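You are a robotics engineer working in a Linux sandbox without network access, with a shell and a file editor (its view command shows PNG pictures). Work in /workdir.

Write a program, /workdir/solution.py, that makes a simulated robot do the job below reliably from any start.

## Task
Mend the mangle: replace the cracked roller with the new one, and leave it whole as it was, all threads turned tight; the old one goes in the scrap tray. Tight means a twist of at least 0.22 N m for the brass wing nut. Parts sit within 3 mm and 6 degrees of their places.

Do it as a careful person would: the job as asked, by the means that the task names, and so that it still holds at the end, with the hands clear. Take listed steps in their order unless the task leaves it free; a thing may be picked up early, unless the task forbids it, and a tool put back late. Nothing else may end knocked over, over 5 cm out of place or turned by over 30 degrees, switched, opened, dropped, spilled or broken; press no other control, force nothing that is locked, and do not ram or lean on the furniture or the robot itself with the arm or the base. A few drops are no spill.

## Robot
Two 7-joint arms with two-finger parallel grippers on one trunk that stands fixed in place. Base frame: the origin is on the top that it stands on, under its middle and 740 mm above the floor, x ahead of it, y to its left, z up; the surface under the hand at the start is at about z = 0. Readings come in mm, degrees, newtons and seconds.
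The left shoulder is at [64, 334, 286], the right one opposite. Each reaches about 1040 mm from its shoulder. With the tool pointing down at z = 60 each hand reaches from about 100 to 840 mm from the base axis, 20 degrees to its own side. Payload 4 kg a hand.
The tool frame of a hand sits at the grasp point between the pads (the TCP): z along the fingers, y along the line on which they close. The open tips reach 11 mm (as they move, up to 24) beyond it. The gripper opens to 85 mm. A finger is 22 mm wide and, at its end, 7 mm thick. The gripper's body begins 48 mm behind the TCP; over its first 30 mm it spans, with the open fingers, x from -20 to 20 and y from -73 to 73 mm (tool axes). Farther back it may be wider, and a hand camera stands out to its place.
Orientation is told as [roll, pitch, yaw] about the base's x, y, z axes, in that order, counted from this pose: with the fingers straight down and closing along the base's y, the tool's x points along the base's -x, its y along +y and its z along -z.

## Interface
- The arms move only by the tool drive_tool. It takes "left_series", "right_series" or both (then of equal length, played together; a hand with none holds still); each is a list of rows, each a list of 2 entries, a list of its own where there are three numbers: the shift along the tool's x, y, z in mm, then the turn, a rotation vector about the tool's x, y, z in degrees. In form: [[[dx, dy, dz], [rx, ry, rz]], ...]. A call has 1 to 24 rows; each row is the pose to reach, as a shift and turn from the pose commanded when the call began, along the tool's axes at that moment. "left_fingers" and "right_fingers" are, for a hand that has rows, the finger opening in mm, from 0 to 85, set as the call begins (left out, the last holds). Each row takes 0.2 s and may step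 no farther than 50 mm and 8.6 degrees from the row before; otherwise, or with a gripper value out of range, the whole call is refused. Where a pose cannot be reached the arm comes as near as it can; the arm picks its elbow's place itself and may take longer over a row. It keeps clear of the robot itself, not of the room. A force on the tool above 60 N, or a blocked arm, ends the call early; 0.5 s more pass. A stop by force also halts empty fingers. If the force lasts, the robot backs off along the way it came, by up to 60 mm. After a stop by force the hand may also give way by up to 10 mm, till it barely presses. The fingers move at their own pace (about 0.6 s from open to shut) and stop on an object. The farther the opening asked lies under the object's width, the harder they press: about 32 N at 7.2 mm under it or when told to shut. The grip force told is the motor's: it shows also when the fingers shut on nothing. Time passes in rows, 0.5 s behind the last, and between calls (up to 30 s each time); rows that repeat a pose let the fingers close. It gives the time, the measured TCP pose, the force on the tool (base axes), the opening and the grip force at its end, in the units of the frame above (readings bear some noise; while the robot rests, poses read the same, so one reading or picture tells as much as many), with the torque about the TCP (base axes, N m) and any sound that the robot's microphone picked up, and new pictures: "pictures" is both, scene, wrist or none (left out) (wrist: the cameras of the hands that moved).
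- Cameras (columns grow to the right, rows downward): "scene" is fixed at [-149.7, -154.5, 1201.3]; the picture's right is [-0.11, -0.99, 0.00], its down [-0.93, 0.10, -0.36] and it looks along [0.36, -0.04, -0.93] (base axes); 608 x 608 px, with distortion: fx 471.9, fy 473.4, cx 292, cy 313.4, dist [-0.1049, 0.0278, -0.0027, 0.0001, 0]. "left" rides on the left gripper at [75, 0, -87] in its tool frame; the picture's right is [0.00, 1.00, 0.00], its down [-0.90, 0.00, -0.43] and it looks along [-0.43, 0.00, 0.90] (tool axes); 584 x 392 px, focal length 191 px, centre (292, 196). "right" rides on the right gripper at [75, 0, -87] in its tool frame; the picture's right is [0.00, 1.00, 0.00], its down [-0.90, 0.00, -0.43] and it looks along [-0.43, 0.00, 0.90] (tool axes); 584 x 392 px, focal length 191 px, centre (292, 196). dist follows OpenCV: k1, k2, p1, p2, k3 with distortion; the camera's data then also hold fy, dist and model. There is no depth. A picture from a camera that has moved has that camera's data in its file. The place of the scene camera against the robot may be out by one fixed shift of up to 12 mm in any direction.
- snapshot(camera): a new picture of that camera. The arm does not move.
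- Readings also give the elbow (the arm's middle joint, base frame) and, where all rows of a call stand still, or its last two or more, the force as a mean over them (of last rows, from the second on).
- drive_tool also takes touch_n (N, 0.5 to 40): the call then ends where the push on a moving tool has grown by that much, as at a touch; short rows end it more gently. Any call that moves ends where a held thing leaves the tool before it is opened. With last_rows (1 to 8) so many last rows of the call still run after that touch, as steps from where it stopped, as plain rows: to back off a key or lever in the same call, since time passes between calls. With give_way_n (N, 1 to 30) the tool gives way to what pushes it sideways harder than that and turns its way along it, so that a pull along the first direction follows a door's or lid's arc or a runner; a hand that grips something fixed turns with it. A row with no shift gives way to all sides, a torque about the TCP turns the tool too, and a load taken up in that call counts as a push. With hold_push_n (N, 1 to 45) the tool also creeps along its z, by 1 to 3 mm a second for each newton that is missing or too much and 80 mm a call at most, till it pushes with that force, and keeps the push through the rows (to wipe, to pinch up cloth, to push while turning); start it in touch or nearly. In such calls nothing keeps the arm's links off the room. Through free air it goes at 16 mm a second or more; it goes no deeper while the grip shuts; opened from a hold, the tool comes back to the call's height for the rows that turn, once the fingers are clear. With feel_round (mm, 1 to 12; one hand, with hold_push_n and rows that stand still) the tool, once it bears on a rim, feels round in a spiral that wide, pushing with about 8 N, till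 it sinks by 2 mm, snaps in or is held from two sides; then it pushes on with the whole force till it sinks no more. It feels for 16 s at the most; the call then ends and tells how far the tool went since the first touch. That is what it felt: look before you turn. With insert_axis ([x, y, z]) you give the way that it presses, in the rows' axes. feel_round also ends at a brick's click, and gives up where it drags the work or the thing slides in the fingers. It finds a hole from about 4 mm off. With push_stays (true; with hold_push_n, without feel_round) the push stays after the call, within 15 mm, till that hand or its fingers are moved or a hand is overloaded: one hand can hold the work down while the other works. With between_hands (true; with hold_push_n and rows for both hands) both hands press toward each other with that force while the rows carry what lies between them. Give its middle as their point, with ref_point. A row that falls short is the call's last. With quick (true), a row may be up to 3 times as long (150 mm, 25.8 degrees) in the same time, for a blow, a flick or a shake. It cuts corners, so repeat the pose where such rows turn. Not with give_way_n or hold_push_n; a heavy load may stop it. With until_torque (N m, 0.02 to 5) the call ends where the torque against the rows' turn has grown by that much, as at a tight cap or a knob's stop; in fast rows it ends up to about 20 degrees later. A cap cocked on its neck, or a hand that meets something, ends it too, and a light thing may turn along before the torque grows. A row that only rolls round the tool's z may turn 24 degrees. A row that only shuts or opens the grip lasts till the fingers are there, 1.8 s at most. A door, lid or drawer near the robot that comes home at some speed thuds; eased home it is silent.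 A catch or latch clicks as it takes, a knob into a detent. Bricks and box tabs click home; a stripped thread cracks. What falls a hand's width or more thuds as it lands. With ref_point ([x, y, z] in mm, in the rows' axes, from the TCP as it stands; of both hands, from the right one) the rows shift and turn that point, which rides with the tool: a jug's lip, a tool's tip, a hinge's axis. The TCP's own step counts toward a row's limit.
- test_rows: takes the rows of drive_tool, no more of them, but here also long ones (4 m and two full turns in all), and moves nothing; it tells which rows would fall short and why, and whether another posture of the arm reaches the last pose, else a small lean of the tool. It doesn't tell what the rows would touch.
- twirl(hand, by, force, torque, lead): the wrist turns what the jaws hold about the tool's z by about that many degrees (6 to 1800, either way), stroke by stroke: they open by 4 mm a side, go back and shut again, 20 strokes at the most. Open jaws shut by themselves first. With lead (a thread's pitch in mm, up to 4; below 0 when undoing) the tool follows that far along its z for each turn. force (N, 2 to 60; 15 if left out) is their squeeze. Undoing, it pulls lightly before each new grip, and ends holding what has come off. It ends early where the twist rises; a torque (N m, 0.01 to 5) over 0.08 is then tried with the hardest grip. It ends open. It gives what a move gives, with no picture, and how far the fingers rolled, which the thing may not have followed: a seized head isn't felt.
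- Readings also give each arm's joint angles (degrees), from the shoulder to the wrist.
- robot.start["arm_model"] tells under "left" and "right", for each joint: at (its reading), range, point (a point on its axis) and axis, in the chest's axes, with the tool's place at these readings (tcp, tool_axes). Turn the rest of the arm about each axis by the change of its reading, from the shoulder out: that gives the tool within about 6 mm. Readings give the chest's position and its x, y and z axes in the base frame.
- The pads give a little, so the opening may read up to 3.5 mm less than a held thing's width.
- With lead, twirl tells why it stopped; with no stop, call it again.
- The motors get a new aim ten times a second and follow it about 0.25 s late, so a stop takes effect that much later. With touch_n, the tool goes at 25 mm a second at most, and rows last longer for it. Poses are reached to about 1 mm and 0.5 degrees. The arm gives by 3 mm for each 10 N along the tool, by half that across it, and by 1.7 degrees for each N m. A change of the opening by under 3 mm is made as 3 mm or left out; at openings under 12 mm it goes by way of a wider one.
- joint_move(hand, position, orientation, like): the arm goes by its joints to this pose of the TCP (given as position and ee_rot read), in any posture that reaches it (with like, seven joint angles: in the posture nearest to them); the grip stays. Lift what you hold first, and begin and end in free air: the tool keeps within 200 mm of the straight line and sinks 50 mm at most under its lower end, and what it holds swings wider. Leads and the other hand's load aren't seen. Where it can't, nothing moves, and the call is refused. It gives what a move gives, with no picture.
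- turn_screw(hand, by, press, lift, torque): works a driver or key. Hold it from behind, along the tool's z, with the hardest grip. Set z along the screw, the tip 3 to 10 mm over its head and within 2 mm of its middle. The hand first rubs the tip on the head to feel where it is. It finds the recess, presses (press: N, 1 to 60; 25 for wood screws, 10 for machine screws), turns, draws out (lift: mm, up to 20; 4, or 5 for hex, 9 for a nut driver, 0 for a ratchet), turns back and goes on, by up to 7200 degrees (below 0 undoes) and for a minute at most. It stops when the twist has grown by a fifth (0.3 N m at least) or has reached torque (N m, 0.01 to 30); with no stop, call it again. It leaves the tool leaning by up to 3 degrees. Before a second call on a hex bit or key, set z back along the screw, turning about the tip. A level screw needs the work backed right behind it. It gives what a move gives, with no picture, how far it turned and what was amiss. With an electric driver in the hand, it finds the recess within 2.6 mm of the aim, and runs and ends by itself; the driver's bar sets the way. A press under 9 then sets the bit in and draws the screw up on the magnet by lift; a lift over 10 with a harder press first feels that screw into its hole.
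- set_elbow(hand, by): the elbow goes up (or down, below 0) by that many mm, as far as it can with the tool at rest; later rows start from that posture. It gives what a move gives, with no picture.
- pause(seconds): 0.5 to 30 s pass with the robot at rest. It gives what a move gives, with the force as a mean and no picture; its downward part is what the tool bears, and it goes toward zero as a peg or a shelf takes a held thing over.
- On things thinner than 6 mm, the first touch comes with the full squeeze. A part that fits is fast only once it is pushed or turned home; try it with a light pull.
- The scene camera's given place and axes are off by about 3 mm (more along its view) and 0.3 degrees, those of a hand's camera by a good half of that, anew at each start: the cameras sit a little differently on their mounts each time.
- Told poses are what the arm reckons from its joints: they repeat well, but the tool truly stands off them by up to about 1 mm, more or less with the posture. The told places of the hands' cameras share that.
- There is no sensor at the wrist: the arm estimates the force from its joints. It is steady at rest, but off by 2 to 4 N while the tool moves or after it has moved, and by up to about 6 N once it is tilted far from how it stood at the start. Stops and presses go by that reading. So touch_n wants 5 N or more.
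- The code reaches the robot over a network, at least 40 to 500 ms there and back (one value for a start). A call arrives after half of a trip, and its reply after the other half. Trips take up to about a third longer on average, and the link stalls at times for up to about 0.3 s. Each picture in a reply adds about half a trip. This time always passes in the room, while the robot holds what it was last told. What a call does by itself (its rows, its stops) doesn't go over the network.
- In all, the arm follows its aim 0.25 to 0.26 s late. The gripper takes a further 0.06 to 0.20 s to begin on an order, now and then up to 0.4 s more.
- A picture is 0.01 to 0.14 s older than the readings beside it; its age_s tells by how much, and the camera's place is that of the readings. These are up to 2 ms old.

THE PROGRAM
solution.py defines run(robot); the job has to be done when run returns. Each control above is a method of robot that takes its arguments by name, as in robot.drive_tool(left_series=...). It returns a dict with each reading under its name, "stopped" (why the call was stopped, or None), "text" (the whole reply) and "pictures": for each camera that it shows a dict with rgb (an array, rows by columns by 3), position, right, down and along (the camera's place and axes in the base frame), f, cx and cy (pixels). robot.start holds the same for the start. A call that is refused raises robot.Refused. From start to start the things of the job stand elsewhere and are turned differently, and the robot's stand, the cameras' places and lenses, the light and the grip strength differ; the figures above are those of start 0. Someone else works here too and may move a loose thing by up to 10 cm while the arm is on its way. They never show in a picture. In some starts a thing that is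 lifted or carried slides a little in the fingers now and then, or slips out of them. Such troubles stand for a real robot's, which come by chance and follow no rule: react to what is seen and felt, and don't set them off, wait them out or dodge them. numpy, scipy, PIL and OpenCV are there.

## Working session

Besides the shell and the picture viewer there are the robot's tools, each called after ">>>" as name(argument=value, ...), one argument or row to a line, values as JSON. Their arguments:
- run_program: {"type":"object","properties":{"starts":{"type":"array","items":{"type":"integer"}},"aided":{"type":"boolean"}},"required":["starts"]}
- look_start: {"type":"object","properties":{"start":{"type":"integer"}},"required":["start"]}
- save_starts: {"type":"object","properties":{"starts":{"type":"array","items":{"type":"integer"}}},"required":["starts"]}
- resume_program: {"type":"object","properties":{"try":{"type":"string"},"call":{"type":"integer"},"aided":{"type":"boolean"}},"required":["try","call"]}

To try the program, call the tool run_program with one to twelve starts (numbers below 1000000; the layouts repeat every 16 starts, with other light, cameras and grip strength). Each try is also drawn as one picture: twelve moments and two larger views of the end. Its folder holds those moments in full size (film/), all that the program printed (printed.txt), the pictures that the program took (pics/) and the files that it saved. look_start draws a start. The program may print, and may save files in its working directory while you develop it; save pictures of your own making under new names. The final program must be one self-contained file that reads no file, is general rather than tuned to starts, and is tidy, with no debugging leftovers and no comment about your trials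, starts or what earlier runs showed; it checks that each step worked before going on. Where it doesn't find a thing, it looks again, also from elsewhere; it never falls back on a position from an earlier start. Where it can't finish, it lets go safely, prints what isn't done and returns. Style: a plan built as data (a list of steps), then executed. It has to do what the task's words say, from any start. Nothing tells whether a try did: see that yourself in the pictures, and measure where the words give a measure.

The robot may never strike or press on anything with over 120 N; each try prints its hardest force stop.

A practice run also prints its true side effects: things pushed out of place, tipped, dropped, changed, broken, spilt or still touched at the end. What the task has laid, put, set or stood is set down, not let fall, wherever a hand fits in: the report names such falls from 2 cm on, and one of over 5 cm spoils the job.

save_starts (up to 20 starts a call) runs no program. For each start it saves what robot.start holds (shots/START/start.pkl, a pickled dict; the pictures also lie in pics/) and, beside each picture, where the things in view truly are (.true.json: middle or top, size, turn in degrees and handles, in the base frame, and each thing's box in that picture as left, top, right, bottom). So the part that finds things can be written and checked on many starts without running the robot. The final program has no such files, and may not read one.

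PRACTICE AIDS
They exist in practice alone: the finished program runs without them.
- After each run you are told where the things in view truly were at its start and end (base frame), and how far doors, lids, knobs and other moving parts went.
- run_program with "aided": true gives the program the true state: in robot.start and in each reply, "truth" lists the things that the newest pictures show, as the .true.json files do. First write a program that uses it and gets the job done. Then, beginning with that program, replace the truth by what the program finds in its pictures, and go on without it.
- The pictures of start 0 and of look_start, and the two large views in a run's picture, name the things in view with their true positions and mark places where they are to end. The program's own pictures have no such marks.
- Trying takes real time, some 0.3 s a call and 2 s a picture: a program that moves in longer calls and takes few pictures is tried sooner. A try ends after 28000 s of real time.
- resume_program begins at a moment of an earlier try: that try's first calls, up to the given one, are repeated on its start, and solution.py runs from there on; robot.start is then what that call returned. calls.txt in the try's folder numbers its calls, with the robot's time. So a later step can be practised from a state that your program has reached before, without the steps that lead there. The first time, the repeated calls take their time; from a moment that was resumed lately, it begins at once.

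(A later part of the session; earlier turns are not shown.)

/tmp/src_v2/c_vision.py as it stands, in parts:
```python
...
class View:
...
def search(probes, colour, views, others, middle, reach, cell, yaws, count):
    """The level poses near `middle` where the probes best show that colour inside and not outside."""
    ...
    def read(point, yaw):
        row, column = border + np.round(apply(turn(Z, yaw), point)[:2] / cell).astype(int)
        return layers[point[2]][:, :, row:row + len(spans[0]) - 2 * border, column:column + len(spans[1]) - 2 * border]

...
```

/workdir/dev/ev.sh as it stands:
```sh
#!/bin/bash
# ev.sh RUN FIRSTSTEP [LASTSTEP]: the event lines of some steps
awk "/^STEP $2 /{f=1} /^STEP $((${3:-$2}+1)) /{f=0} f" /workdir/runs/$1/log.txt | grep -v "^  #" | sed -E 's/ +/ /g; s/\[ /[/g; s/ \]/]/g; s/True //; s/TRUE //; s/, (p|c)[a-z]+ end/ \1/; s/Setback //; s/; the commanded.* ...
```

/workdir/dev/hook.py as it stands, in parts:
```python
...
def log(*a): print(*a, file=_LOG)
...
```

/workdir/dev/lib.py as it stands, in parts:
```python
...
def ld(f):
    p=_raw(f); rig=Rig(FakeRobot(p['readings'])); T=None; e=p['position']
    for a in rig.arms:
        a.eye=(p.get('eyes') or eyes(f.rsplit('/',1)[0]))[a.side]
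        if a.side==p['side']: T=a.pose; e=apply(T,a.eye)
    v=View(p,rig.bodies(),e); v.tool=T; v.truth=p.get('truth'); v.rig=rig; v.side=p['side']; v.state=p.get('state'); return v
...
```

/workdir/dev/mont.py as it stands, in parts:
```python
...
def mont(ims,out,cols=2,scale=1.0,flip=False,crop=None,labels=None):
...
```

```bash
cd /workdir && cat dev/spy.py dev/hook.py dev/build.py; cat dev/mock.py
```

```text
def _wrap(cls, name, after=None, before=None):
    f = getattr(cls, name)
    def wrapped(*a, **k):
        c = before(*a, **k) if before else None
        try: r = f(*a, **k)
        except Exception as e:
            if name in ('take', 'put', 'locate'): log(f'!! {name}: {type(e).__name__} {e}')
            raise
        if after: after(r, c, *a, **k)
        return r
    setattr(cls, name, wrapped)
def _true(thing):
    key = {'new roller': 'new roller', 'cracked roller': 'cracked', 'scrap tray': 'scrap', 'roller rest': 'rest'}.get(thing.name, thing.name.split(',')[0])
    c = apply(thing.pose, thing.kind.shape.centre)
    L = [t for t in _N.get('truth') or [] if key in t['name'] and 'goal' not in t['name']]
    if not L: return ''
    t = min(L, key=lambda t: norm(t.get('centre', t.get('top')) - c))
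    return f"TRUE err {c - t.get('centre', t.get('top'))} yaw {t.get('yaw')} tilt {t.get('tilt')}"
_Q = []
_sharpen = sharpen
def sharpen(*a):
    r = _sharpen(*a); _Q.append(round(float(r.quality), 2)); return r
_S = []
_sight = sight
def sight(*a):
    r = _sight(*a); _S.append(round(float(r.quality), 2)); return r
_wrap(Scene, 'identify', lambda r, c, s, t, g, v: log(f'ID {t.name} {r} q{_Q[0]} max{max(_Q)} n{len(_Q)} {ps(t.pose)} {_true(t)}'), lambda *a: _Q.clear())
_wrap(Scene, 'mangle_by_studs', lambda r, c, s, *a: log(f'STUDS {(r - s.mangle)[:2, 3]}'))
_wrap(Turning, 'off', lambda r, c, t: log(f'OFF {t.nut} strokes {len(t.idle_torques) // 2 + 1}'))
_wrap(Turning, 'tighten', lambda r, c, t: log(f'TIGHT {r} {t.nut} T{t.torque} idle{np.mean(t.idle_torques[-6:]):.2f} w{t.arm.opening} strokes {len(t.idle_torques) // 2 + 1}'))
_wrap(Job, 'check_hold', lambda r, c, j, v: log(f'HOLD q{_S[0]} slid{max(_S[1:])} d{(j.hold.inside - c)[:3, 3]} r{rotation_vector(j.hold.inside @ inverse(c))} {_true(j.hold.part)}'), lambda j, v: (_S.clear(), j.hold.inside)[1])
_wrap(Job, 'lower', lambda r, c, j, p: log(f'LOWER {j.hold.part.name} high {r:.1f} off {(j.hold.arm.pose - p)[:2, 3]}'))
_wrap(Job, 'take', None, lambda j, h, p: log(f'TAKE {h.part.name} {h.arm.side} w{h.width} {p[:3, 3]} polar {h.arm.polar(p)} #{_N["call"]}'))
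_wrap(Job, 'put', None, lambda j, p: log(f'PUT {p.part.name} {type(p).__name__} #{_N["call"]}'))
_wrap(Job, 'locate')
def _state(j):
    S = j.scene
    return dict(mangle=S.mangle, poses={n: t.pose for n, t in S.things.items()}, hold=j.hold and (j.hold.arm.side, j.hold.part.name, j.hold.inside, j.hold.width, j.hold.opening))
def _full(j):
    S = j.scene
    return dict(_state(j), clutter=[(None if b.shape is LEAFLET_STAND else b.shape.corners, b.pose, b.colour) for b in S.clutter], walls=S.walls, bare=S.bare, top=S.top,
                eyes=[a.eye for a in j.rig.arms], parked=[[b.pose for b in a.parked] for a in j.rig.arms], arm=j.arm and j.arm.side, call=_N['call'])
def _restore(j, d):
    S = j.scene; S.mangle, S.walls, S.bare, S.top = d['mangle'], d['walls'], d['bare'], d['top']
    for n, p in d['poses'].items(): S.things[n].pose = p
    S.clutter = [Body(LEAFLET_STAND if c is None else Shape([c]), p, col) for c, p, col in d['clutter']]
    for a, e, P in zip(j.rig.arms, d['eyes'], d['parked']):
        a.eye = e; a.parked = [b._replace(pose=p) for b, p in zip(a.parked, P)]
        if a.side == d['arm']: j.arm = a
    _N['call'] = d['call']
def _logged_step(i, step):
    def skill(j, *a):
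        _N['state'] = lambda: _state(j)
        log(f"STEP {i} {step.words} #{_N['call']} t{j.rig.readings['clock']} cpu{_tm.process_time():.0f}")
        _pk.dump(_full(j), open(f'step{i}.pkl', 'wb'))
        return getattr(Job, step.skill.__name__)(j, *a)
    return step._replace(skill=skill)
PLAN = [_logged_step(i, s) for i, s in enumerate(PLAN)]
_run = run
def run(robot):
    try: _run(robot)
    except Exception:
        import traceback; log('!! CRASH', traceback.format_exc()); print('CRASH, see log')
# ---- development hooks (not part of the final program)
import pickle as _pk, time as _tm, sys as _sys
np.set_printoptions(precision=1, suppress=True, linewidth=220)
_LOG = open('log.txt', 'w', buffering=1); _N = {'call': 0, 'pic': 0}
def log(*a): print(*a, file=_LOG)
def ps(T): return f"{T[:3,3]} yaw {heading(T[:3,0]):.1f} tilt {angle(T[:3,2],Z):.1f}"
def _who():
    f = _sys._getframe(2); L = []
    while f and len(L) < 3:
        if f.f_code.co_name not in ('drive', 'follow', 'run', 'move', '<listcomp>', '<genexpr>', 'wrapped'): L.append(f.f_code.co_name)
        f = f.f_back
    return '<'.join(L)
_call = Rig.call
def _logged(self, control, **k):
    r = _call(self, control, **k); _N['call'] += 1; _N['rig'] = self
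    side = k.get('hand') or k.get('camera') or ('left' if 'left_series' in k else 'right')
    if control == 'snapshot':
        _N['pic'] += 1
        p = dict(r['pictures'][side]); p['truth'] = r.get('truth'); _N['truth'] = r.get('truth')
        p['rgb'] = cv2.imencode('.png', np.asarray(p['rgb'], np.uint8))[1]
        p['readings'] = {a: b for a, b in self.readings.items() if a not in ('pictures', 'truth', 'text')}; p['side'] = side
        p['eyes'] = {a.side: a.eye for a in self.arms}
        if 'state' in _N: p['state'] = _N['state']()
        _pk.dump(p, open(f"v{_N['pic']:03d}.pkl", 'wb')); log(f"  #{_N['call']} PIC v{_N['pic']:03d} {side} {_who()}")
    elif control == 'test_rows': log(f"  #{_N['call']} test {side} {_who()}", r['text'][:400].replace('\n', ' | '))
    else:
        g = lambda n: r[f'{side}_{n}']
        snd = [l for l in r['text'].split('\n') if not l.startswith(('left', 'right', 'chest', 'clock')) and l.strip()]
        log(f"  #{_N['call']} {control[:5]} {side[0]} {_who()} n{len(k.get(side+'_series',[]))} t{r['clock']} p{g('position')} r{g('ee_rot')} F{g('wrist_force')} Tz{g('ft_torque')[2]} w{g('grip_width')} g{g('grasp_force')} q{[round(a) for a in g('joint angles')]} ez{g('elbow')[2]:.0f}".replace(', ', ','), ' | '.join(snd)[:170])
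    return r
Rig.call = _logged
import glob,sys
s=''.join(open(f).read() for f in sorted(glob.glob('/workdir/src/*.py'))).rstrip()+'\n'
for f in sys.argv[1:]: s+='\n\n'+open('/workdir/dev/'+f+'.py').read()
compile(s,'solution.py','exec'); open('/workdir/solution.py','w').write(s); print(s.count('\n'),'lines')
"""python dev/mock.py LAYOUT [slip chance]: runs solution.py's logic on a kinematic stand-in with perfect vision."""
import sys,os,pickle,random
os.environ['OPENBLAS_NUM_THREADS']='1'
s=int(sys.argv[1]); slip=float(sys.argv[2]) if len(sys.argv)>2 else 0
os.makedirs(f'/tmp/mock{s}',exist_ok=True); os.chdir(f'/tmp/mock{s}'); random.seed(s)
exec(compile(open('/workdir/solution.py').read(),'/workdir/solution.py','exec'))
P=pickle.load(open(f'/workdir/runs/011_start{s}/v001.pkl','rb')); P['rgb']=cv2.imdecode(P['rgb'],1)
def fit(b,pose,*a): return Fit(pose,.7)
def _sight(k,pose,*a): return Sighting(.7,pose)
if '_S' not in globals(): sight=_sight
D=pickle.load(open(f'/tmp/scene{s}.pkl','rb'))
def fm(S,v):
    S.mangle=D[0]
    for n,p in D[1].items(): S.things[n].pose=p
    return True
def mb(S,v): S.clutter=[Body(LEAFLET_STAND if c is None else Shape([c]),p) for c,p in D[2]]; S.walls,S.bare,S.top=D[3:]
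Scene.find_mangle=fm; Scene.map_bench=mb; Scene.find_leaflet=lambda *a:0; Scene.candidates=lambda S,t,*a:[[t.pose]]
def up(name):
    f=sys._getframe()
    while f:
        if f.f_code.co_name==name: return f.f_locals
        f=f.f_back
class R:
    class Refused(Exception): pass
    start=P['readings']; rd=dict(start); n=0
    def snapshot(s,camera): return {'pictures':{camera:P}}
    def test_rows(s,**k): return {'text':'','left hand would fall short':random.random()<slip,'right hand would fall short':random.random()<slip}
    def set_elbow(s,**k): return dict(s.rd,stopped=None,text='')
    def joint_move(s,hand,position,orientation,like): s.rd[hand+'_position']=position; s.rd[hand+'_ee_rot']=orientation; return dict(s.rd,stopped=None,text='')
    def drive_tool(s,**k):
        side='left' if 'left_series' in k else 'right'; rd=s.rd; s.n+=1
        T=shift(rd[side+'_position']); T[:3,:3]=Rotation.from_euler('xyz',rd[side+'_ee_rot'],degrees=True).as_matrix(); T=T0=T@FINGERS_DOWN; stop=None
        rows=k[side+'_series']; assert 1<=len(rows)<=24,len(rows)
        for d,r in rows:
            N=T0@shift(d)@turn(r); l,a=apart(T,N); assert l<=50 and a<=(24 if norm(np.array(r[:2]))<1e-6 else 8.6),(l,a); T=N; rd['clock']=round(rd['clock']+max(.2,l/25*('touch_n' in k)),1)
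            if (L:=up('lower')) and T[2,3]<L['pose'][2,3]: stop='touch'; break
        rd['clock']+=.7; tq=0
        if (L:=up('on')) and L['self'].nut[2]<=NUT_Z+.01: tq=.6*bool(up('tighten')); stop='torque' if 'until_torque' in k else None
        if side+'_fingers' in k: rd[side+'_grip_width']=k[side+'_fingers'] or (up('shut')['self'].width if up('shut') else 0)
        elif (up('hover') or up('take')) and not up('off') and random.random()<slip: rd[side+'_grip_width']=0; stop='left the tool'
        rd[side+'_position']=T[:3,3].round(1).tolist(); rd[side+'_ee_rot']=Rotation.from_matrix((T@FINGERS_DOWN)[:3,:3]).as_euler('xyz',degrees=True).round(1).tolist()
        a=[a for a in up('drive')['self'].rig.arms if a.side==side][0]; rd[side+'_elbow']=a.elbow(T).tolist(); rd[side+'_joint angles']=[0]*6+[a.roll_sign*a.polar(T)[3]]
        rd[side+'_ft_torque']=[0,0,tq]
        return dict(rd,stopped=stop,text='')
r=R(); run(r); print(r.n,'calls',round(r.rd['clock']),'s')
```

```bash
cd /workdir && cut -c1-250 runs/019_start25/log.txt | tail -30; echo; bash dev/ev.sh 018_start25 18 | head -30; grep -n "^STEP 18" -A60 runs/018_start25/log.txt | grep -E "grip_again|stroke" | cut -c1-260 | head -14
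```

```text
TEST 180 4 0 52.1
  #596 test right test<_x<<module> every row is in reach
TEST 180 0 20 52.1
  #597 test right test<_x<<module> every row is in reach
TEST -25 0 0 52.1
  #598 test right test<_x<<module> every row is in reach
  #599 drive r twist<_x<<module> n8 t1261.8 p[194.1,-341.1,222.1] r[0.2,-0.4,-113.2] F[0.2,-0.4,0.8] Tz0.09 w52.1 g0.0 q[-64,-27,-34,137,-15,66,107] ez660 
  #600 set_e r _x<<module><_run_code n0 t1263.6 p[194.3,-341.0,222.0] r[0.1,-0.4,-113.3] F[-0.9,-0.1,0.0] Tz0.11 w52.1 g0.1 q[-41,-22,-23,138,-9,63,91] ez676 
  #601 drive r twist<_x<<module> n1 t1264.9 p[194.1,-341.3,222.3] r[0.2,-0.1,-93.8] F[0.2,0.8,1.2] Tz0.11 w52.1 g0.1 q[-28,-20,-14,138,-6,62,104] ez679 
  #602 drive r twist<_x<<module> n8 t1269.4 p[194.4,-341.2,221.8] r[0.0,0.1,99.9] F[0.1,-0.7,0.2] Tz0.13 w52.1 g0.0 q[-71,-29,-36,137,-18,68,-34] ez653 
  #603 drive r twist<_x<<module> n8 t1272.8 p[194.2,-341.4,222.4] r[0.1,-0.1,-79.5] F[0.0,-0.6,0.2] Tz0.1 w52.1 g0.1 q[3,-20,6,138,2,62,101] ez681 
  #604 drive r twist<_x<<module> n8 t1276.3 p[194.8,-341.2,221.8] r[0.0,0.3,99.9] F[-1.1,-1.3,1.3] Tz0.05 w52.1 g0.1 q[-72,-29,-36,137,-18,68,-34] ez652 
  #605 drive r twist<_x<<module> n8 t1279.7 p[194.4,-340.9,222.5] r[0.2,0.0,-79.6] F[-1.1,-0.4,0.6] Tz0.05 w52.1 g0.1 q[2,-20,5,138,2,61,102] ez681 
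  #606 drive r twist<_x<<module> n8 t1283.1 p[194.3,-341.6,222.4] r[0.1,0.3,99.9] F[0.2,0.0,1.0] Tz0.04 w52.1 g0.1 q[-68,-28,-35,137,-17,67,-37] ez656 
  #607 drive r twist<_x<<module> n8 t1286.5 p[194.7,-341.3,221.7] r[0.2,-0.2,-79.7] F[-0.9,-0.9,1.0] Tz0.24 w52.1 g0.1 q[10,-20,9,139,4,61,98] ez681 
  #608 drive r twist<_x<<module> n8 t1290.0 p[194.4,-341.6,222.3] r[0.0,0.2,100.2] F[-0.6,-0.6,-0.3] Tz0.08 w52.1 g0.1 q[-69,-28,-35,137,-17,67,-36] ez655 
  #609 set_e r _x<<module><_run_code n0 t1292.6 p[194.4,-341.7,222.1] r[0.0,0.3,100.2] F[-0.7,1.1,1.6] Tz0.04 w52.1 g0.0 q[-24,-20,-12,138,-4,62,-65] ez681 
TEST 180 0 0 52.1
  #610 test right test<_x<<module> every row is in reach
TEST 180 -3 0 52.1
  #611 test right test<_x<<module> every row is in reach
TEST 180 -6 0 52.1
  #612 test right test<_x<<module> every row is in reach
TEST 180 -10 0 52.1
  #613 test right test<_x<<module> every row is in reach
  #614 drive r twist<_x<<module> n8 t1297.4 p[193.7,-341.1,221.9] r[0.1,-0.2,-79.5] F[-0.2,1.0,0.5] Tz0.04 w52.1 g0.0 q[34,-24,24,139,11,63,84] ez673 
  #615 drive r twist<_x<<module> n8 t1300.7 p[194.6,-341.3,222.8] r[0.2,0.3,100.1] F[-0.4,-0.5,1.0] Tz0.17 w52.1 g0.0 q[-64,-26,-34,137,-15,66,-40] ez661 
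  #616 drive r twist<_x<<module> n8 t1304.1 p[194.5,-341.0,222.0] r[0.2,0.0,-79.4] F[-0.1,-0.5,0.5] Tz0.11 w52.1 g0.0 q[14,-21,12,139,5,62,96] ez680 
  #617 drive r twist<_x<<module> n8 t1307.5 p[194.3,-341.0,221.7] r[-0.1,0.2,99.9] F[-1.7,0.0,1.0] Tz0.07 w52.1 g0.1 q[-70,-29,-35,138,-17,67,-35] ez653 
  #618 drive r twist<_x<<module> n8 t1311.0 p[194.2,-341.6,222.3] r[0.0,-0.4,-79.6] F[-0.6,-0.8,-0.4] Tz0.03 w52.1 g0.1 q[6,-20,7,138,3,62,100] ez681 

STEP 18 refit the wing nut c #592 t1141.5 cpu78
ID wing nut c q0.65 max0.65 n6 [329.5 -451.1 -0.3] yaw -119.9 tilt 1.1 
TAKE wing nut c right w15 [329.7 -451.2 26.6] polar [297.1 -24.4 26.6 61.9 0.2 0.3] #598
PUT wing nut c Seat #603
HOLD q0.5 slid0.51 d[0.6 -0.2 -0.4] r[-0. 0. 0.1] 
STUDS [-0.5 0.4]
LOWER wing nut c high 0.7 off [0.1 -0.7]
!! put: Stuck the arm fell short of its aim
ID wing nut c q0.53 max0.53 n22 [195.1 -341.5 196.1] yaw -71.9 tilt 0.0 
TAKE wing nut c right w15 [195.1 -341.5 222.5] polar [135.4 -4.8 222.5 90.4 0. -0.] #655
OFF [195. -341. 201.6] strokes 10
PUT wing nut c Seat #702
HOLD q0.5 slid0.51 d[0.3 -0. -1.5] r[0. 0. 1.5] 
STUDS [-0.5 -0.2]
LOWER wing nut c high 1.0 off [0.4 0.1]
!! put: Stuck the arm fell short of its aim
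ID wing nut c q0.54 max0.54 n22 [194.8 -341.9 195.5] yaw -72.1 tilt 0.0 
TAKE wing nut c right w15 [194.8 -341.9 221.9] polar [135.1 -5. 221.9 90.4 0. -0.] #752
OFF [194.8 -340.9 201.1] strokes 10
PUT wing nut c Seat #797
HOLD q0.49 slid0.5 d[-0.6 -0.1 -1.2] r[0. -0. 0.4] 
STUDS [-0.2 -0.5]
LOWER wing nut c high 0.7 off [0.1 -0.1]
!! put: Stuck the arm fell short of its aim
ID wing nut c q0.54 max0.54 n22 [194.9 -341.6 193.] yaw -70.5 tilt 0.0 
TAKE wing nut c right w15 [194.9 -341.6 219.4] polar [135.2 -4.9 219.4 91.9 0. -0.] #859
OFF [195. -341.1 201.5] strokes 13
PUT wing nut c Seat #916
HOLD q0.5 slid0.51 d[-0.5 0. -0.9] r[-0. 0. 0.5] 
STUDS [-0.3 -0.4]
728-  #611 drive r twist<stroke<on n23 t1180.7 p[194.7,-339.6,227.6] r[-0.3,1.2,82.3] F[1.4,1.5,3.1] Tz0.19 w14.9 g33.3 q[-86,-37,-39,136,-22,74,-38] ez618 
729-  #612 drive r fingers<grip_again<on n1 t1182.5 p[194.7,-339.6,227.6] r[-0.3,1.2,82.3] F[0.0,-1.5,-0.4] Tz0.15 w52.1 g0.0 q[-86,-37,-39,136,-22,74,-38] ez618 
730-  #613 drive r twist<grip_again<on n8 t1186.8 p[194.5,-341.9,227.1] r[0.5,-1.3,-97.6] F[-0.5,0.1,1.0] Tz0.0 w52.1 g0.0 q[-46,-24,-26,137,-10,64,109] ez670 
731-  #614 drive r grip_again<on<put n1 t1187.8 p[194.9,-340.8,227.0] r[0.1,-0.3,-97.8] F[-0.6,1.0,0.4] Tz0.15 w52.1 g0.0 q[-46,-23,-25,137,-10,64,110] ez672 
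732-  #615 drive r fingers<shut<grip_again n1 t1189.3 p[194.9,-340.9,226.9] r[0.1,-0.3,-97.9] F[0.0,0.8,0.7] Tz0.13 w14.9 g33.9 q[-46,-23,-25,137,-10,64,110] ez672 
733-  #616 drive r twist<stroke<on n9 t1192.3 p[194.7,-341.0,226.4] r[-0.1,-0.1,85.3] F[-0.3,3.3,2.1] Tz0.06 w14.9 g33.4 q[-115,-51,-36,137,-28,89,-4] ez546 
734-  #617 drive r fingers<grip_again<on n1 t1193.8 p[194.5,-342.0,226.2] r[-0.1,-0.1,85.8] F[0.5,0.8,0.7] Tz0.09 w52.1 g0.0 q[-115,-51,-36,137,-28,88,-4] ez548 
735-  #618 drive r twist<grip_again<on n8 t1197.3 p[194.4,-341.5,226.8] r[0.1,-0.1,-94.2] F[-1.3,0.2,0.3] Tz0.12 w52.1 g0.1 q[-56,-25,-29,137,-13,66,120] ez666 
736-  #619 drive r fingers<shut<grip_again n1 t1198.7 p[194.7,-341.6,226.8] r[0.1,-0.1,-94.5] F[-0.1,-0.1,0.4] Tz0.13 w14.9 g33.7 q[-56,-25,-30,137,-13,66,120] ez666 
737-  #620 drive r twist<stroke<on n10 t1201.6 p[194.8,-340.3,226.6] r[0.0,-0.1,85.2] F[-1.0,-0.7,1.1] Tz0.1 w14.9 g33.1 q[-126,-58,-33,137,-27,96,9] ez507 
738-  #621 drive r fingers<grip_again<on n1 t1203.0 p[194.8,-340.3,226.5] r[0.0,-0.1,85.3] F[-0.5,-0.3,0.9] Tz0.09 w52.1 g0.1 q[-126,-58,-33,137,-27,96,9] ez507 
739-  #622 drive r twist<grip_again<on n8 t1205.8 p[195.1,-341.0,225.8] r[0.2,0.0,-94.5] F[-0.5,-0.4,-0.4] Tz0.14 w52.1 g0.1 q[-56,-25,-29,137,-13,65,120] ez667 
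740-  #623 drive r fingers<shut<grip_again n1 t1207.4 p[194.8,-341.0,225.7] r[0.1,0.0,-94.8] F[-1.4,-0.6,-0.2] Tz0.19 w14.9 g34.2 q[-56,-25,-29,137,-13,66,120] ez667 
741-  #624 drive r twist<stroke<on n9 t1210.2 p[194.6,-341.0,225.6] r[0.0,0.0,85.2] F[-1.0,0.2,0.9] Tz-0.01 w14.9 g33.9 q[-125,-58,-33,137,-28,96,9] ez508 
```

```bash
cd /workdir && bash dev/ev.sh 018_start17 12; echo; bash dev/ev.sh 018_start16 12; grep -h "LOWER" runs/018_*/log.txt | awk '{n=$2; for(i=1;i<=NF;i++) if($i=="high") h=$(i+1); if (h>2.0 || h<-4) print FILENAME, $0}' | cut -c1-100 | head -60; cat dev/lib.py
```

```text
STEP 12 fit the new roller #436 t776.0 cpu59
ID new roller q0.49 max0.49 n4 [77.7 104.7 27.5] yaw 6.5 tilt 0.0 
TAKE new roller right w45 [85.6 105.6 39.] polar [436.3 86.6 39. -80.2 0. -0.] #446
PUT new roller Seat #452
HOLD q0.56 slid0.56 d[0.1 -0.2 -2.] r[0. 0. -0.1] 
!! put: it cannot be set down from this grip
PUT new roller Aside #457
HOLD q0.4 slid0.4 d[-0.2 -0.1 -0.1] r[-0. 0. 0.1] 
LOWER new roller high 0.9 off [0.4 -0.5]
ID new roller q0.65 max0.65 n1 [129.9 -768.5 22.5] yaw 0.0 tilt 0.0 
TAKE new roller right w45 [137.9 -768.5 34.] polar [445.4 -79.9 34. 79.9 0. -0.] #476
PUT new roller Seat #481
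HOLD q0.58 slid0.58 d[0.9 -0.3 -0.6] r[-0. 0. -0.] 
LOWER new roller high 6.5 off [-0.2 0.4]
ID new roller q0.6 max0.6 n1 [193.9 -200.5 125.5] yaw 90.0 tilt 0.0 

STEP 12 fit the new roller #404 t660.0 cpu50
ID new roller q0.53 max0.53 n4 [237.9 -59.8 22.5] yaw 2.1 tilt 0.0 
TAKE new roller right w45 [193.9 -59. 33.6] polar [341.2 76.9 33.6 106.3 -12.8 8.8] #412
PUT new roller Seat #424
!! put: stopped in row 7 (right hand): the held thing left the tool
ID new roller False q0.02 max0.03 n4 [237.8 -59.8 22.5] yaw 2.1 tilt 0.0 
ID new roller q0.61 max0.61 n1 [193.8 149.6 27.6] yaw 52.7 tilt 0.0 
TAKE new roller right w45 [188.9 143.2 39.1] polar [490.4 74.8 39.1 157.9 0. -0.] #463
!! take: stopped in row 12 (right hand): the held thing left the tool
ID new roller q0.63 max0.63 n1 [204.8 137.3 28.5] yaw 52.0 tilt 0.0 
TAKE new roller left w45 [199.9 131. 40.] polar [243.2 -54.9 40. -73.1 0. -0.] #480
PUT new roller Seat #485
HOLD q0.44 slid0.46 d[-0. -0.6 2.5] r[0. -0. 0.3] 
LOWER new roller high 2.9 off [-0.7 0.7]
ID new roller q0.5 max0.5 n4 [243.7 -249.6 125.5] yaw 89.9 tilt 0.0 
- LOWER new roller high 2.9 off [-0.7  0.7]
- LOWER new roller high 6.5 off [-0.2  0.4]
- LOWER block, plain end high 67.5 off [0.4 0.7]
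- LOWER spring, crank end high 2.4 off [-0.9 -0.5]
- LOWER wing nut, crank end high 2.7 off [-0.1 -0.4]
- LOWER block, plain end high 59.8 off [-0.8 -0.5]
- LOWER pressure bar high 2.4 off [-0.5 -0.3]
- LOWER new roller high 5.0 off [-0.3  1. ]
- LOWER block, crank end high 9.1 off [-0.   0.3]
- LOWER spring, crank end high 8.5 off [-0.6 -0.5]
import glob,pickle,sys,os,time
os.environ['OMP_NUM_THREADS']='1'; os.environ['OPENBLAS_NUM_THREADS']='1'
sys.path.insert(0,'/workdir/dev')
for _f in sorted(glob.glob('/workdir/src/*.py')): exec(compile(open(_f).read(),_f,'exec'))
from mont import mont
np.set_printoptions(precision=2,suppress=True,linewidth=200)
def lv(f,err=None):
    p=pickle.load(open(f if f.startswith('/') else '/workdir/runs/'+f+'.pkl','rb'))
    rb=[];T=None
    if 'tcp' in p:
        T=shift(p['tcp']); T[:3,:3]=p['R']; rb=[Body(hand(round(p['w'])),T)]
    v=View(p,rb,p['position']); v.eye=v.eye+(0.0 if err is None else T[:3,:3]@err); v.tool=T; v.w=p.get('w'); v.truth=p.get('truth'); return v
def overlay(v,bodies,others=(),s=3,crop=None,robot=True,g=0.8):
    im=cv2.resize((255*(v.rgb/255.)**g).astype(np.uint8),None,fx=s,fy=s,interpolation=cv2.INTER_CUBIC)
    rb=v.robot_bodies
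    if not robot: v.robot_bodies=[]
    _,px,_,out=visible_edges(v,list(bodies),list(others)); v.robot_bodies=rb
    for p,o in zip(px,out): cv2.circle(im,tuple(int(round(a*16)) for a in (p+0.5)*s-0.5),18,(255,0,255) if o else (0,255,255),-1,cv2.LINE_AA,4)
    if isinstance(crop,int):
        c=np.clip(np.round((px.min(0)+px.max(0))/2 if len(px) else v.middle).astype(int),crop,np.array(v.rgb.shape[1::-1])-crop); crop=(c[0]-crop,c[1]-crop,c[0]+crop,c[1]+crop)
    if crop: im=im[int(crop[1]*s):int(crop[3]*s),int(crop[0]*s):int(crop[2]*s)]
    return im
def ps(T): return f"{T[:3,3]} yaw {heading(T[:3,0]):.1f} tilt {angle(T[:3,2],Z):.1f}"
class FakeRobot:
    def __init__(s,rd): s.start=rd
_EYES={}
def _raw(f):
    p=pickle.load(open(f if f.startswith('/') else '/workdir/runs/'+f+'.pkl','rb')); p['rgb']=cv2.imdecode(p['rgb'],1); return p
def eyes(run):
    if run not in _EYES:
        _EYES[run]={}
        for i in (1,2):
            p=_raw(f'{run}/v00{i}'); rig=Rig(FakeRobot(p['readings'])); rig.picture=lambda c:p
            a=[a for a in rig.arms if a.side==p['side']][0]; a.fingers=lambda o:0; a.find_eye(); _EYES[run][a.side]=a.eye
    return _EYES[run]
def ld(f):
    p=_raw(f); rig=Rig(FakeRobot(p['readings'])); T=None; e=p['position']
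    for a in rig.arms:
        a.eye=(p.get('eyes') or eyes(f.rsplit('/',1)[0]))[a.side]
        if a.side==p['side']: T=a.pose; e=apply(T,a.eye)
    v=View(p,rig.bodies(),e); v.tool=T; v.truth=p.get('truth'); v.rig=rig; v.side=p['side']; v.state=p.get('state'); return v
def scene_of(v):
    S=Scene(v.rig.trunk); S.mangle=v.state['mangle']
    for n,p in v.state['poses'].items(): S.things[n].pose=p
    return S
def true_of(v,thing):
    key={'cracked roller':'cracked','scrap tray':'scrap','roller rest':'rest'}.get(thing.name,thing.name.split(',')[0])
    c=apply(thing.pose,thing.kind.shape.centre); L=[t for t in v.truth or [] if key in t['name'] and 'goal' not in t['name']]
    if not L: return ''
    t=min(L,key=lambda t:norm(t.get('centre',t.get('top'))-c))
    return f"err {c-t.get('centre',t.get('top'))} yaw {t.get('yaw')} tilt {t.get('tilt')}"
def job_at(run,step,pic):
    v=ld(f'{run}/{pic}'); j=Job(FakeRobot(v.rig.readings)); d=pickle.load(open(f'/workdir/runs/{run}/step{step}.pkl','rb'))
    S=j.scene; S.walls,S.bare,S.top=d['walls'],d['bare'],d['top']; S.mangle=v.state['mangle']
    for n,p in v.state['poses'].items(): S.things[n].pose=p
    S.clutter=[Body(LEAFLET_STAND if c is None else Shape([c]),p,col) for c,p,col in d['clutter']]
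    j.arm=next((a for a in j.rig.arms if a.side==v.side),None); return j
def plot(j,extra=(),out=None,k=0.7):
    S=j.scene; im=np.full((int(800*k),int(1700*k),3),255,np.uint8)
    f=lambda p:np.column_stack([(850-p[:,1])*k,(650-p[:,0])*k]).round().astype(np.int32)
    for m,c in ((S.top,(230,230,230)),(S.bare,(200,230,200))):
        for q in f(S.cells[m]): cv2.rectangle(im,tuple(map(int,q-4)),tuple(map(int,q+4)),c,-1)
    for B,c in ((S.bodies()+j.rig.trunk,(0,0,0)),(extra,(255,0,0))):
        for b in B:
            for h in b.shape.hulls: cv2.polylines(im,[cv2.convexHull(f(apply(b.pose,h.points)))],True,c,1)
    if out: cv2.imwrite(out,im[...,::-1])
    return im
```

```bash
cd /workdir && ls runs/018_start16 | grep -v "pkl" ; grep -n "^STEP 12" -A40 runs/018_start16/log.txt | grep -E "#41[2-9]|#42[0-9]" | cut -c1-270; cat dev/mont.py
```

```text
calls.txt
film
film.png
log.txt
pics
printed.txt
solution.py
478-  #412 PIC v057 left picture<look<inspect
480-TAKE new roller right w45 [193.9 -59.   33.6] polar [341.2  76.9  33.6 106.3 -12.8   8.8] #412
481-  #413 test left cross<travel<park every row is in reach
482-  #414 drive l cross<travel<park n16 t677.3 p[259.5,331.6,449.3] r[0.3,-0.1,180.0] F[0.5,-2.4,2.5] Tz0.0 w51.5 g0.0 q[63,-23,35,94,13,105,-27] ez675 
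483-  #415 test right cross<travel<take every row is in reach
484-  #416 drive r cross<travel<take n21 t682.7 p[315.7,-263.6,308.9] r[-2.2,-10.0,-87.4] F[-0.9,0.9,1.1] Tz-0.09 w64.7 g0.0 q[97,38,119,110,-23,87,120] ez615 
485-  #417 test right cross<travel<take every row is in reach
486-  #418 drive r cross<travel<take n12 t685.7 p[193.1,-58.6,231.7] r[-12.2,-9.8,4.3] F[-0.5,2.1,1.2] Tz-0.19 w64.7 g0.1 q[138,39,98,114,-24,73,152] ez609 
487-  #419 drive r cross<travel<take n5 t687.2 p[193.9,-59.3,151.5] r[-12.2,-9.8,4.1] F[-1.2,2.3,1.5] Tz-0.17 w64.7 g0.0 q[131,42,84,122,-31,59,153] ez595 
488-  #420 drive r take<bring<skill n24 t692.6 p[193.4,-58.5,36.8] r[-12.2,-9.7,4.1] F[0.3,1.7,2.8] Tz-0.18 w64.7 g0.0 q[112,44,51,128,-35,34,146] ez585 
489-  #421 drive r take<bring<skill n1 t693.3 p[193.3,-58.4,33.8] r[-12.2,-9.7,4.1] F[0.7,2.8,3.1] Tz-0.2 w64.7 g0.0 q[112,44,50,128,-36,34,146] ez584 
490-  #422 drive r fingers<shut<take n1 t695.0 p[193.4,-58.6,33.8] r[-12.1,-9.6,4.1] F[-0.9,3.4,1.9] Tz-0.11 w44.8 g39.8 q[112,44,50,128,-36,33,146] ez584 
491-  #423 drive r take<bring<skill n24 t700.4 p[192.8,-58.9,150.8] r[-12.0,-9.8,4.1] F[0.1,1.8,-3.7] Tz-0.23 w44.8 g39.7 q[126,31,70,122,-18,52,136] ez643 
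492-  #424 drive r take<bring<skill n2 t701.4 p[193.8,-58.8,158.0] r[-12.0,-9.8,4.2] F[-0.9,2.7,-4.8] Tz-0.26 w44.8 g39.8 q[127,30,70,121,-17,53,136] ez646 
493-PUT new roller Seat #424
494-  #425 drive r cross<travel<hover n7 t703.8 p[193.7,-59.1,254.1] r[-12.0,-9.8,4.2] F[-0.5,2.2,0.4] Tz-0.45 w0.0 g29.2 q[139,21,82,111,-7,70,130] ez675 heard: thud | stopped in row 7 (right hand): the held thing left the tool; the commanded pose is now the measured o
496-  #426 drive r fingers<withdraw<let_go n1 t705.2 p[193.9,-59.0,254.1] r[-12.1,-9.8,4.2] F[-0.8,2.3,0.4] Tz-0.37 w65.2 g0.1 q[139,22,82,111,-7,70,130] ez675 
497-  #427 drive r rise<withdraw<let_go n3 t706.3 p[193.3,-59.0,263.8] r[-12.0,-9.8,4.2] F[-1.4,0.6,0.7] Tz-0.26 w65.2 g0.1 q[140,20,83,110,-6,71,129] ez678 
498-  #428 test right cross<travel<park every row is in reach
499-  #429 drive r cross<travel<park n22 t711.5 p[265.8,-436.5,388.9] r[1.6,-4.7,-167.3] F[-1.9,2.3,2.2] Tz0.05 w65.2 g0.1 q[82,22,135,101,-10,95,67] ez675 
import sys,pickle,numpy as np,cv2
from PIL import Image, ImageDraw
def load(f):
    if f.endswith('.pkl'): return pickle.load(open(f,'rb'))['rgb']
    return np.array(Image.open(f).convert('RGB'))
def mont(ims,out,cols=2,scale=1.0,flip=False,crop=None,labels=None):
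    L=[]
    for i,im in enumerate(ims):
        lab=labels[i] if labels else (im.split('/')[-1] if isinstance(im,str) else '')
        if isinstance(im,str): im=load(im)
        if crop: im=im[crop[1]:crop[3],crop[0]:crop[2]]
        if flip: im=im[::-1,::-1]
        im=cv2.resize(np.ascontiguousarray(im),None,fx=scale,fy=scale,interpolation=cv2.INTER_CUBIC if scale>=1 else cv2.INTER_AREA)
        I=Image.fromarray(im); ImageDraw.Draw(I).text((3,3),lab,fill=(255,0,255)); L.append(I)
    w=max(i.width for i in L);h=max(i.height for i in L)
    W=Image.new('RGB',(w*min(cols,len(L)),h*((len(L)+cols-1)//cols)))
    for j,I in enumerate(L): W.paste(I,((j%cols)*w,(j//cols)*h))
    W.save(out)
if __name__=='__main__':
    import argparse
    a=argparse.ArgumentParser();a.add_argument('f',nargs='+');a.add_argument('-o',default='/workdir/dev/m.png');a.add_argument('-c',type=int,default=2);a.add_argument('-s',type=float,default=1);a.add_argument('--flip',action='store_true');a.add_argument('--crop')
    a=a.parse_args();mont(a.f,a.o,a.c,a.s,a.flip,[int(v) for v in a.crop.split(',')] if a.crop else None)
```

```bash
cd /workdir && cat > /tmp/p1.py <<'EOF'
exec(open('/workdir/dev/lib.py').read())
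import re
L=[l for l in open('/workdir/runs/018_start16/log.txt') if ' PIC ' in l]
print(''.join(l for l in L if 405<int(re.search(r'#(\d+)',l)[1])<490))
ims=[ld(f'018_start16/v{i:03d}').rgb for i in (56,57,62,64)]
mont(ims,'/workdir/dev/m.png',2,1.0)
EOF
python /tmp/p1.py
```

```text
  #409 PIC v056 left picture<look<inspect
  #412 PIC v057 left picture<look<inspect
  #434 PIC v058 left picture<look<inspect
  #437 PIC v059 left picture<look<inspect
  #440 PIC v060 left picture<look<inspect
  #443 PIC v061 left picture<look<inspect
  #454 PIC v062 right picture<look<inspect
  #457 PIC v063 right picture<look<inspect
  #460 PIC v064 right picture<look<inspect
  #463 PIC v065 right picture<look<inspect
  #477 PIC v066 left picture<look<inspect
  #480 PIC v067 left picture<look<inspect
```

View /workdir/dev/m.png

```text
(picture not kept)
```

```bash
cd /workdir && cp -r src /tmp/src_v3 && cat dev/ed.py && cat > /tmp/e1.py <<'EOF'
exec(open('/workdir/dev/ed.py').read())
import os; os.chdir('/workdir')
print(sub, cut)
EOF
python /tmp/e1.py; cat dev/t_plan.py; grep -h "TAKE new roller" runs/01[148]_*/log.txt | cut -c1-120; grep -l "left the tool" runs/*/log.txt; grep -h -B0 "^!! .*left the tool" runs/*/log.txt | cut -c1-100
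```

```text
def sub(f,a,b):
    f='/workdir/'+f; s=open(f).read(); assert s.count(a)==1,(f,a,s.count(a)); open(f,'w').write(s.replace(a,b))
def cut(f,a,b,new=''):
    f='/workdir/'+f; s=open(f).read(); assert s.count(a)==1,(f,a,s.count(a)); i=s.index(a); j=s.index(b,i); open(f,'w').write(s[:i]+new+s[j:])
<function sub at 0x7f067f9977e0> <function cut at 0x7f067f997740>
import sys; sys.path.insert(0,'/workdir/dev')
from lib import *
def setup(s):
    v=ld(f'011_start{s}/v003'); rig=v.rig; S=Scene(rig.trunk)
    S.mangle,P,C,S.walls,S.bare,S.top=pickle.load(open(f'/tmp/scene{s}.pkl','rb'))
    for n,p in P.items(): S.things[n].pose=p
    S.clutter=[Body(LEAFLET_STAND if c is None else Shape([c]),p) for c,p in C]
    pl=Planner(rig,S)
    for a in rig.arms:
        T=pl.parking(a); a.aim=T; j=[a.shoulder,a.elbow(T),apply(T,-WRIST_TO_TCP*Z)]
        a.parked=[Body(l,shift(x)@turn(swing(Z,y-x))) for l,x,y in zip(ARM_LINKS,j,j[1:])]+[Body(hand(85),T)]
    return rig,S,pl
def pp(a,T): return f"{T[:3,3].round().astype(int)}{a.polar(T)[[0,3,4,5]].round().astype(int)}".replace('  ',' ').replace('  ',' ')
def bmap(S):
    r=S.room(None)[0]; im=np.repeat(np.clip(60+r*3,0,255)[...,None],3,2).astype(np.uint8); im[~S.bare]=(0,0,120); im[~S.top]=0; im[S.footprints(S.bodies()+S.trunk)]=(220,60,0); return im[::-1,::-1]
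if __name__=='__main__':
  ims=[]
  for s in map(int,sys.argv[1:]):
    rig,S,pl=setup(s); busy=None; print('==',s,[round(a.polar(a.aim)[1]) for a in rig.arms])
    for st in PLAN:
        if st.skill is not Job.bring: continue
        n,P=st.arguments; part=S.things[n]; t=time.time()
        for _ in range(3):
            vp=pl.viewpoints(part,part.pose,busy); busy=vp[0]
            stop,h,T=pl.route(P(S,part),busy); a=h.arm; busy=a; cost,L=pl.landing(h,stop.poses())
            a.aim=pl.clear_above(T,h.width,h); G=pl.clear_above(L,h.width,h)
            try: w=pl.way(a,G,h.width,h); w=round(w[0][-1][2,3])
            except Setback: w='NOWAY'
            if cost>2.5 or angle(T[:3,2],-Z)>5 or angle(L[:3,2],-Z)>5 or w=='NOWAY' or time.time()-t>6 or (G-L)[2,3]>110 or (a.aim-T)[2,3]>110 or vp[1][0][2,3]-T[2,3]>110: print(n[:3]+n[-9:-8],type(stop).__name__[:2],vp[0].side[0],int(vp[1][0][2,3]),a.side[0],h.opening,pp(a,T),'->',pp(a,L),f'c{cost:.1f} up{(a.aim-T)[2,3]:.0f} {(G-L)[2,3]:.0f} h{w} {time.time()-t:.1f}s')
            part.pose=L@h.inside; a.aim=G
            if isinstance(stop,P): break
        if n=='new roller': ims.append(bmap(S))
  mont(ims,f'/workdir/dev/p{sys.argv[1]}.png',3,1.8,labels=sys.argv[1:])
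TAKE new roller left w45 [ 84.8 104.   38.7] polar [291.5 -83.6  38.7  90.3  -0.1  12. ] #340
TAKE new roller left w45 [334.1 262.7  33.7] polar [345.7 -11.8  33.7 -81.4  -1.8  11.9] #354
TAKE new roller left w45 [ 113.2 -152.9   34. ] polar [485.5 -83.7  34.   -9.    0.   -0. ] #339
TAKE new roller left w45 [ 115.8 -152.8   34. ] polar [485.7 -83.4  34.   -9.3   0.   -0. ] #355
TAKE new roller left w45 [ 116.5 -154.3   31.1] polar [487.3 -83.3  31.1  -9.5   0.   -0. ] #371
TAKE new roller left w45 [ 117.2 -156.    34. ] polar [489.1 -83.3  34.   -9.6   0.   -0. ] #387
TAKE new roller left w45 [ 118.2 -156.2   34. ] polar [489.5 -83.1  34.   -9.5   0.   -0. ] #403
TAKE new roller left w45 [ 118.6 -156.5   34. ] polar [489.8 -83.1  34.   -9.7   0.   -0. ] #419
TAKE new roller left w45 [ 119.9 -154.3   34. ] polar [487.7 -82.9  34.   -9.8   0.   -0. ] #435
TAKE new roller right w45 [208.6 -48.8  39. ] polar [318.   62.1  39.  -62.8   0.   -0. ] #341
TAKE new roller left w45 [196.9 -11.2  38.8] polar [327.  -73.9  38.8  43.4   6.9  -7.3] #356
TAKE new roller left w45 [ 194.3 -292.9  139.4] polar [585.1 -76.7 139.4 -13.3  -2.3  -9.7] #375
TAKE new roller right w45 [ 98.8 111.1  39. ] polar [442.9  85.   39.  -80.6   0.   -0. ] #344
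TAKE new roller right w45 [234.6 -32.3  33.8] polar [380.   53.2  33.8 -46.    7.2   6.9] #370
TAKE new roller left w45 [210.    3.5  33. ] polar [250.8 -53.2  33.   53.1 -14.4 -19.2] #335
TAKE new roller right w45 [193.9 -59.   33.6] polar [341.2  76.9  33.6 106.3 -12.8   8.8] #412
TAKE new roller right w45 [188.9 143.2  39.1] polar [490.4  74.8  39.1 157.9   0.   -0. ] #463
TAKE new roller left w45 [199.9 131.   40. ] polar [243.2 -54.9  40.  -73.1   0.   -0. ] #480
TAKE new roller right w45 [ 85.6 105.6  39. ] polar [436.3  86.6  39.  -80.2   0.   -0. ] #446
TAKE new roller right w45 [ 137.9 -768.5   34. ] polar [445.4 -79.9  34.   79.9   0.   -0. ] #476
TAKE new roller left w45 [ 74.8 136.9  33.7] polar [254.3 -80.1  33.7 -73.4  -3.4  11.5] #416
TAKE new roller right w45 [210.2 -48.6  39. ] polar [318.9  61.9  39.  -62.5   0.   -0. ] #423
TAKE new roller right w45 [ 246.4 -292.6  136.6] polar [265.7  20.1 136.6  71.2  -5.4  14.6] #447
TAKE new roller left w45 [210.9 -18.4  38.8] polar [338.  -72.   38.8  41.8   6.7  -7.5] #440
TAKE new roller right w45 [184.3 -53.7  34. ] polar [302.9  65.7  34.  112.3   0.   -0. ] #407
TAKE new roller right w45 [101.4 111.2  39. ] polar [442.8  84.6  39.  -80.5   0.   -0. ] #413
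TAKE new roller left w45 [217.4 -32.1  33.7] polar [333.7 -63.5  33.7  70.8  -3.9 -11.3] #422
TAKE new roller right w45 [211.1   2.5  33. ] polar [482.4  71.8  33.  -71.7  -7.5  22.8] #412
TAKE new roller right w45 [212.6  75.1  39. ] polar [432.8  69.4  39.   83.    0.   -0. ] #416
TAKE new roller right w45 [204.1 -25.6  38.8] polar [333.6  55.5  38.8 -88.6  10.    0.2] #414
TAKE new roller right w45 [189.9  69.4  39. ] polar [419.8  72.   39.  -41.5   0.   -0. ] #414
runs/014_start11/log.txt
runs/014_start8/log.txt
runs/014_start9/log.txt
runs/018_start16/log.txt
runs/018_start17/log.txt
runs/018_start24/log.txt
runs/018_start25/log.txt
!! take: Setback stopped in row 19 (right hand): the held thing left the tool; the commanded pose is
--
!! take: Setback stopped in row 5 (right hand): the held thing left the tool; the commanded pose is 
--
!! take: Setback stopped in row 7 (right hand): the held thing left the tool; the commanded pose is 
--
!! take: Setback stopped in row 9 (right hand): the held thing left the tool; the commanded pose is 
--
!! put: Setback stopped in row 7 (right hand): the held thing left the tool; the commanded pose is n
--
!! take: Setback stopped in row 12 (right hand): the held thing left the tool; the commanded pose is
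--
!! take: Setback stopped in row 16 (right hand): the held thing left the tool; the commanded pose is
--
!! take: Setback stopped in row 9 (right hand): the held thing left the tool; the commanded pose is 
--
!! put: Setback stopped in row 5 (right hand): the held thing left the tool; the commanded pose is n
--
!! take: Setback stopped in row 7 (right hand): the held thing left the tool; the commanded pose is 
--
!! put: Setback stopped in row 9 (right hand): the held thing left the tool; the commanded pose is n
```

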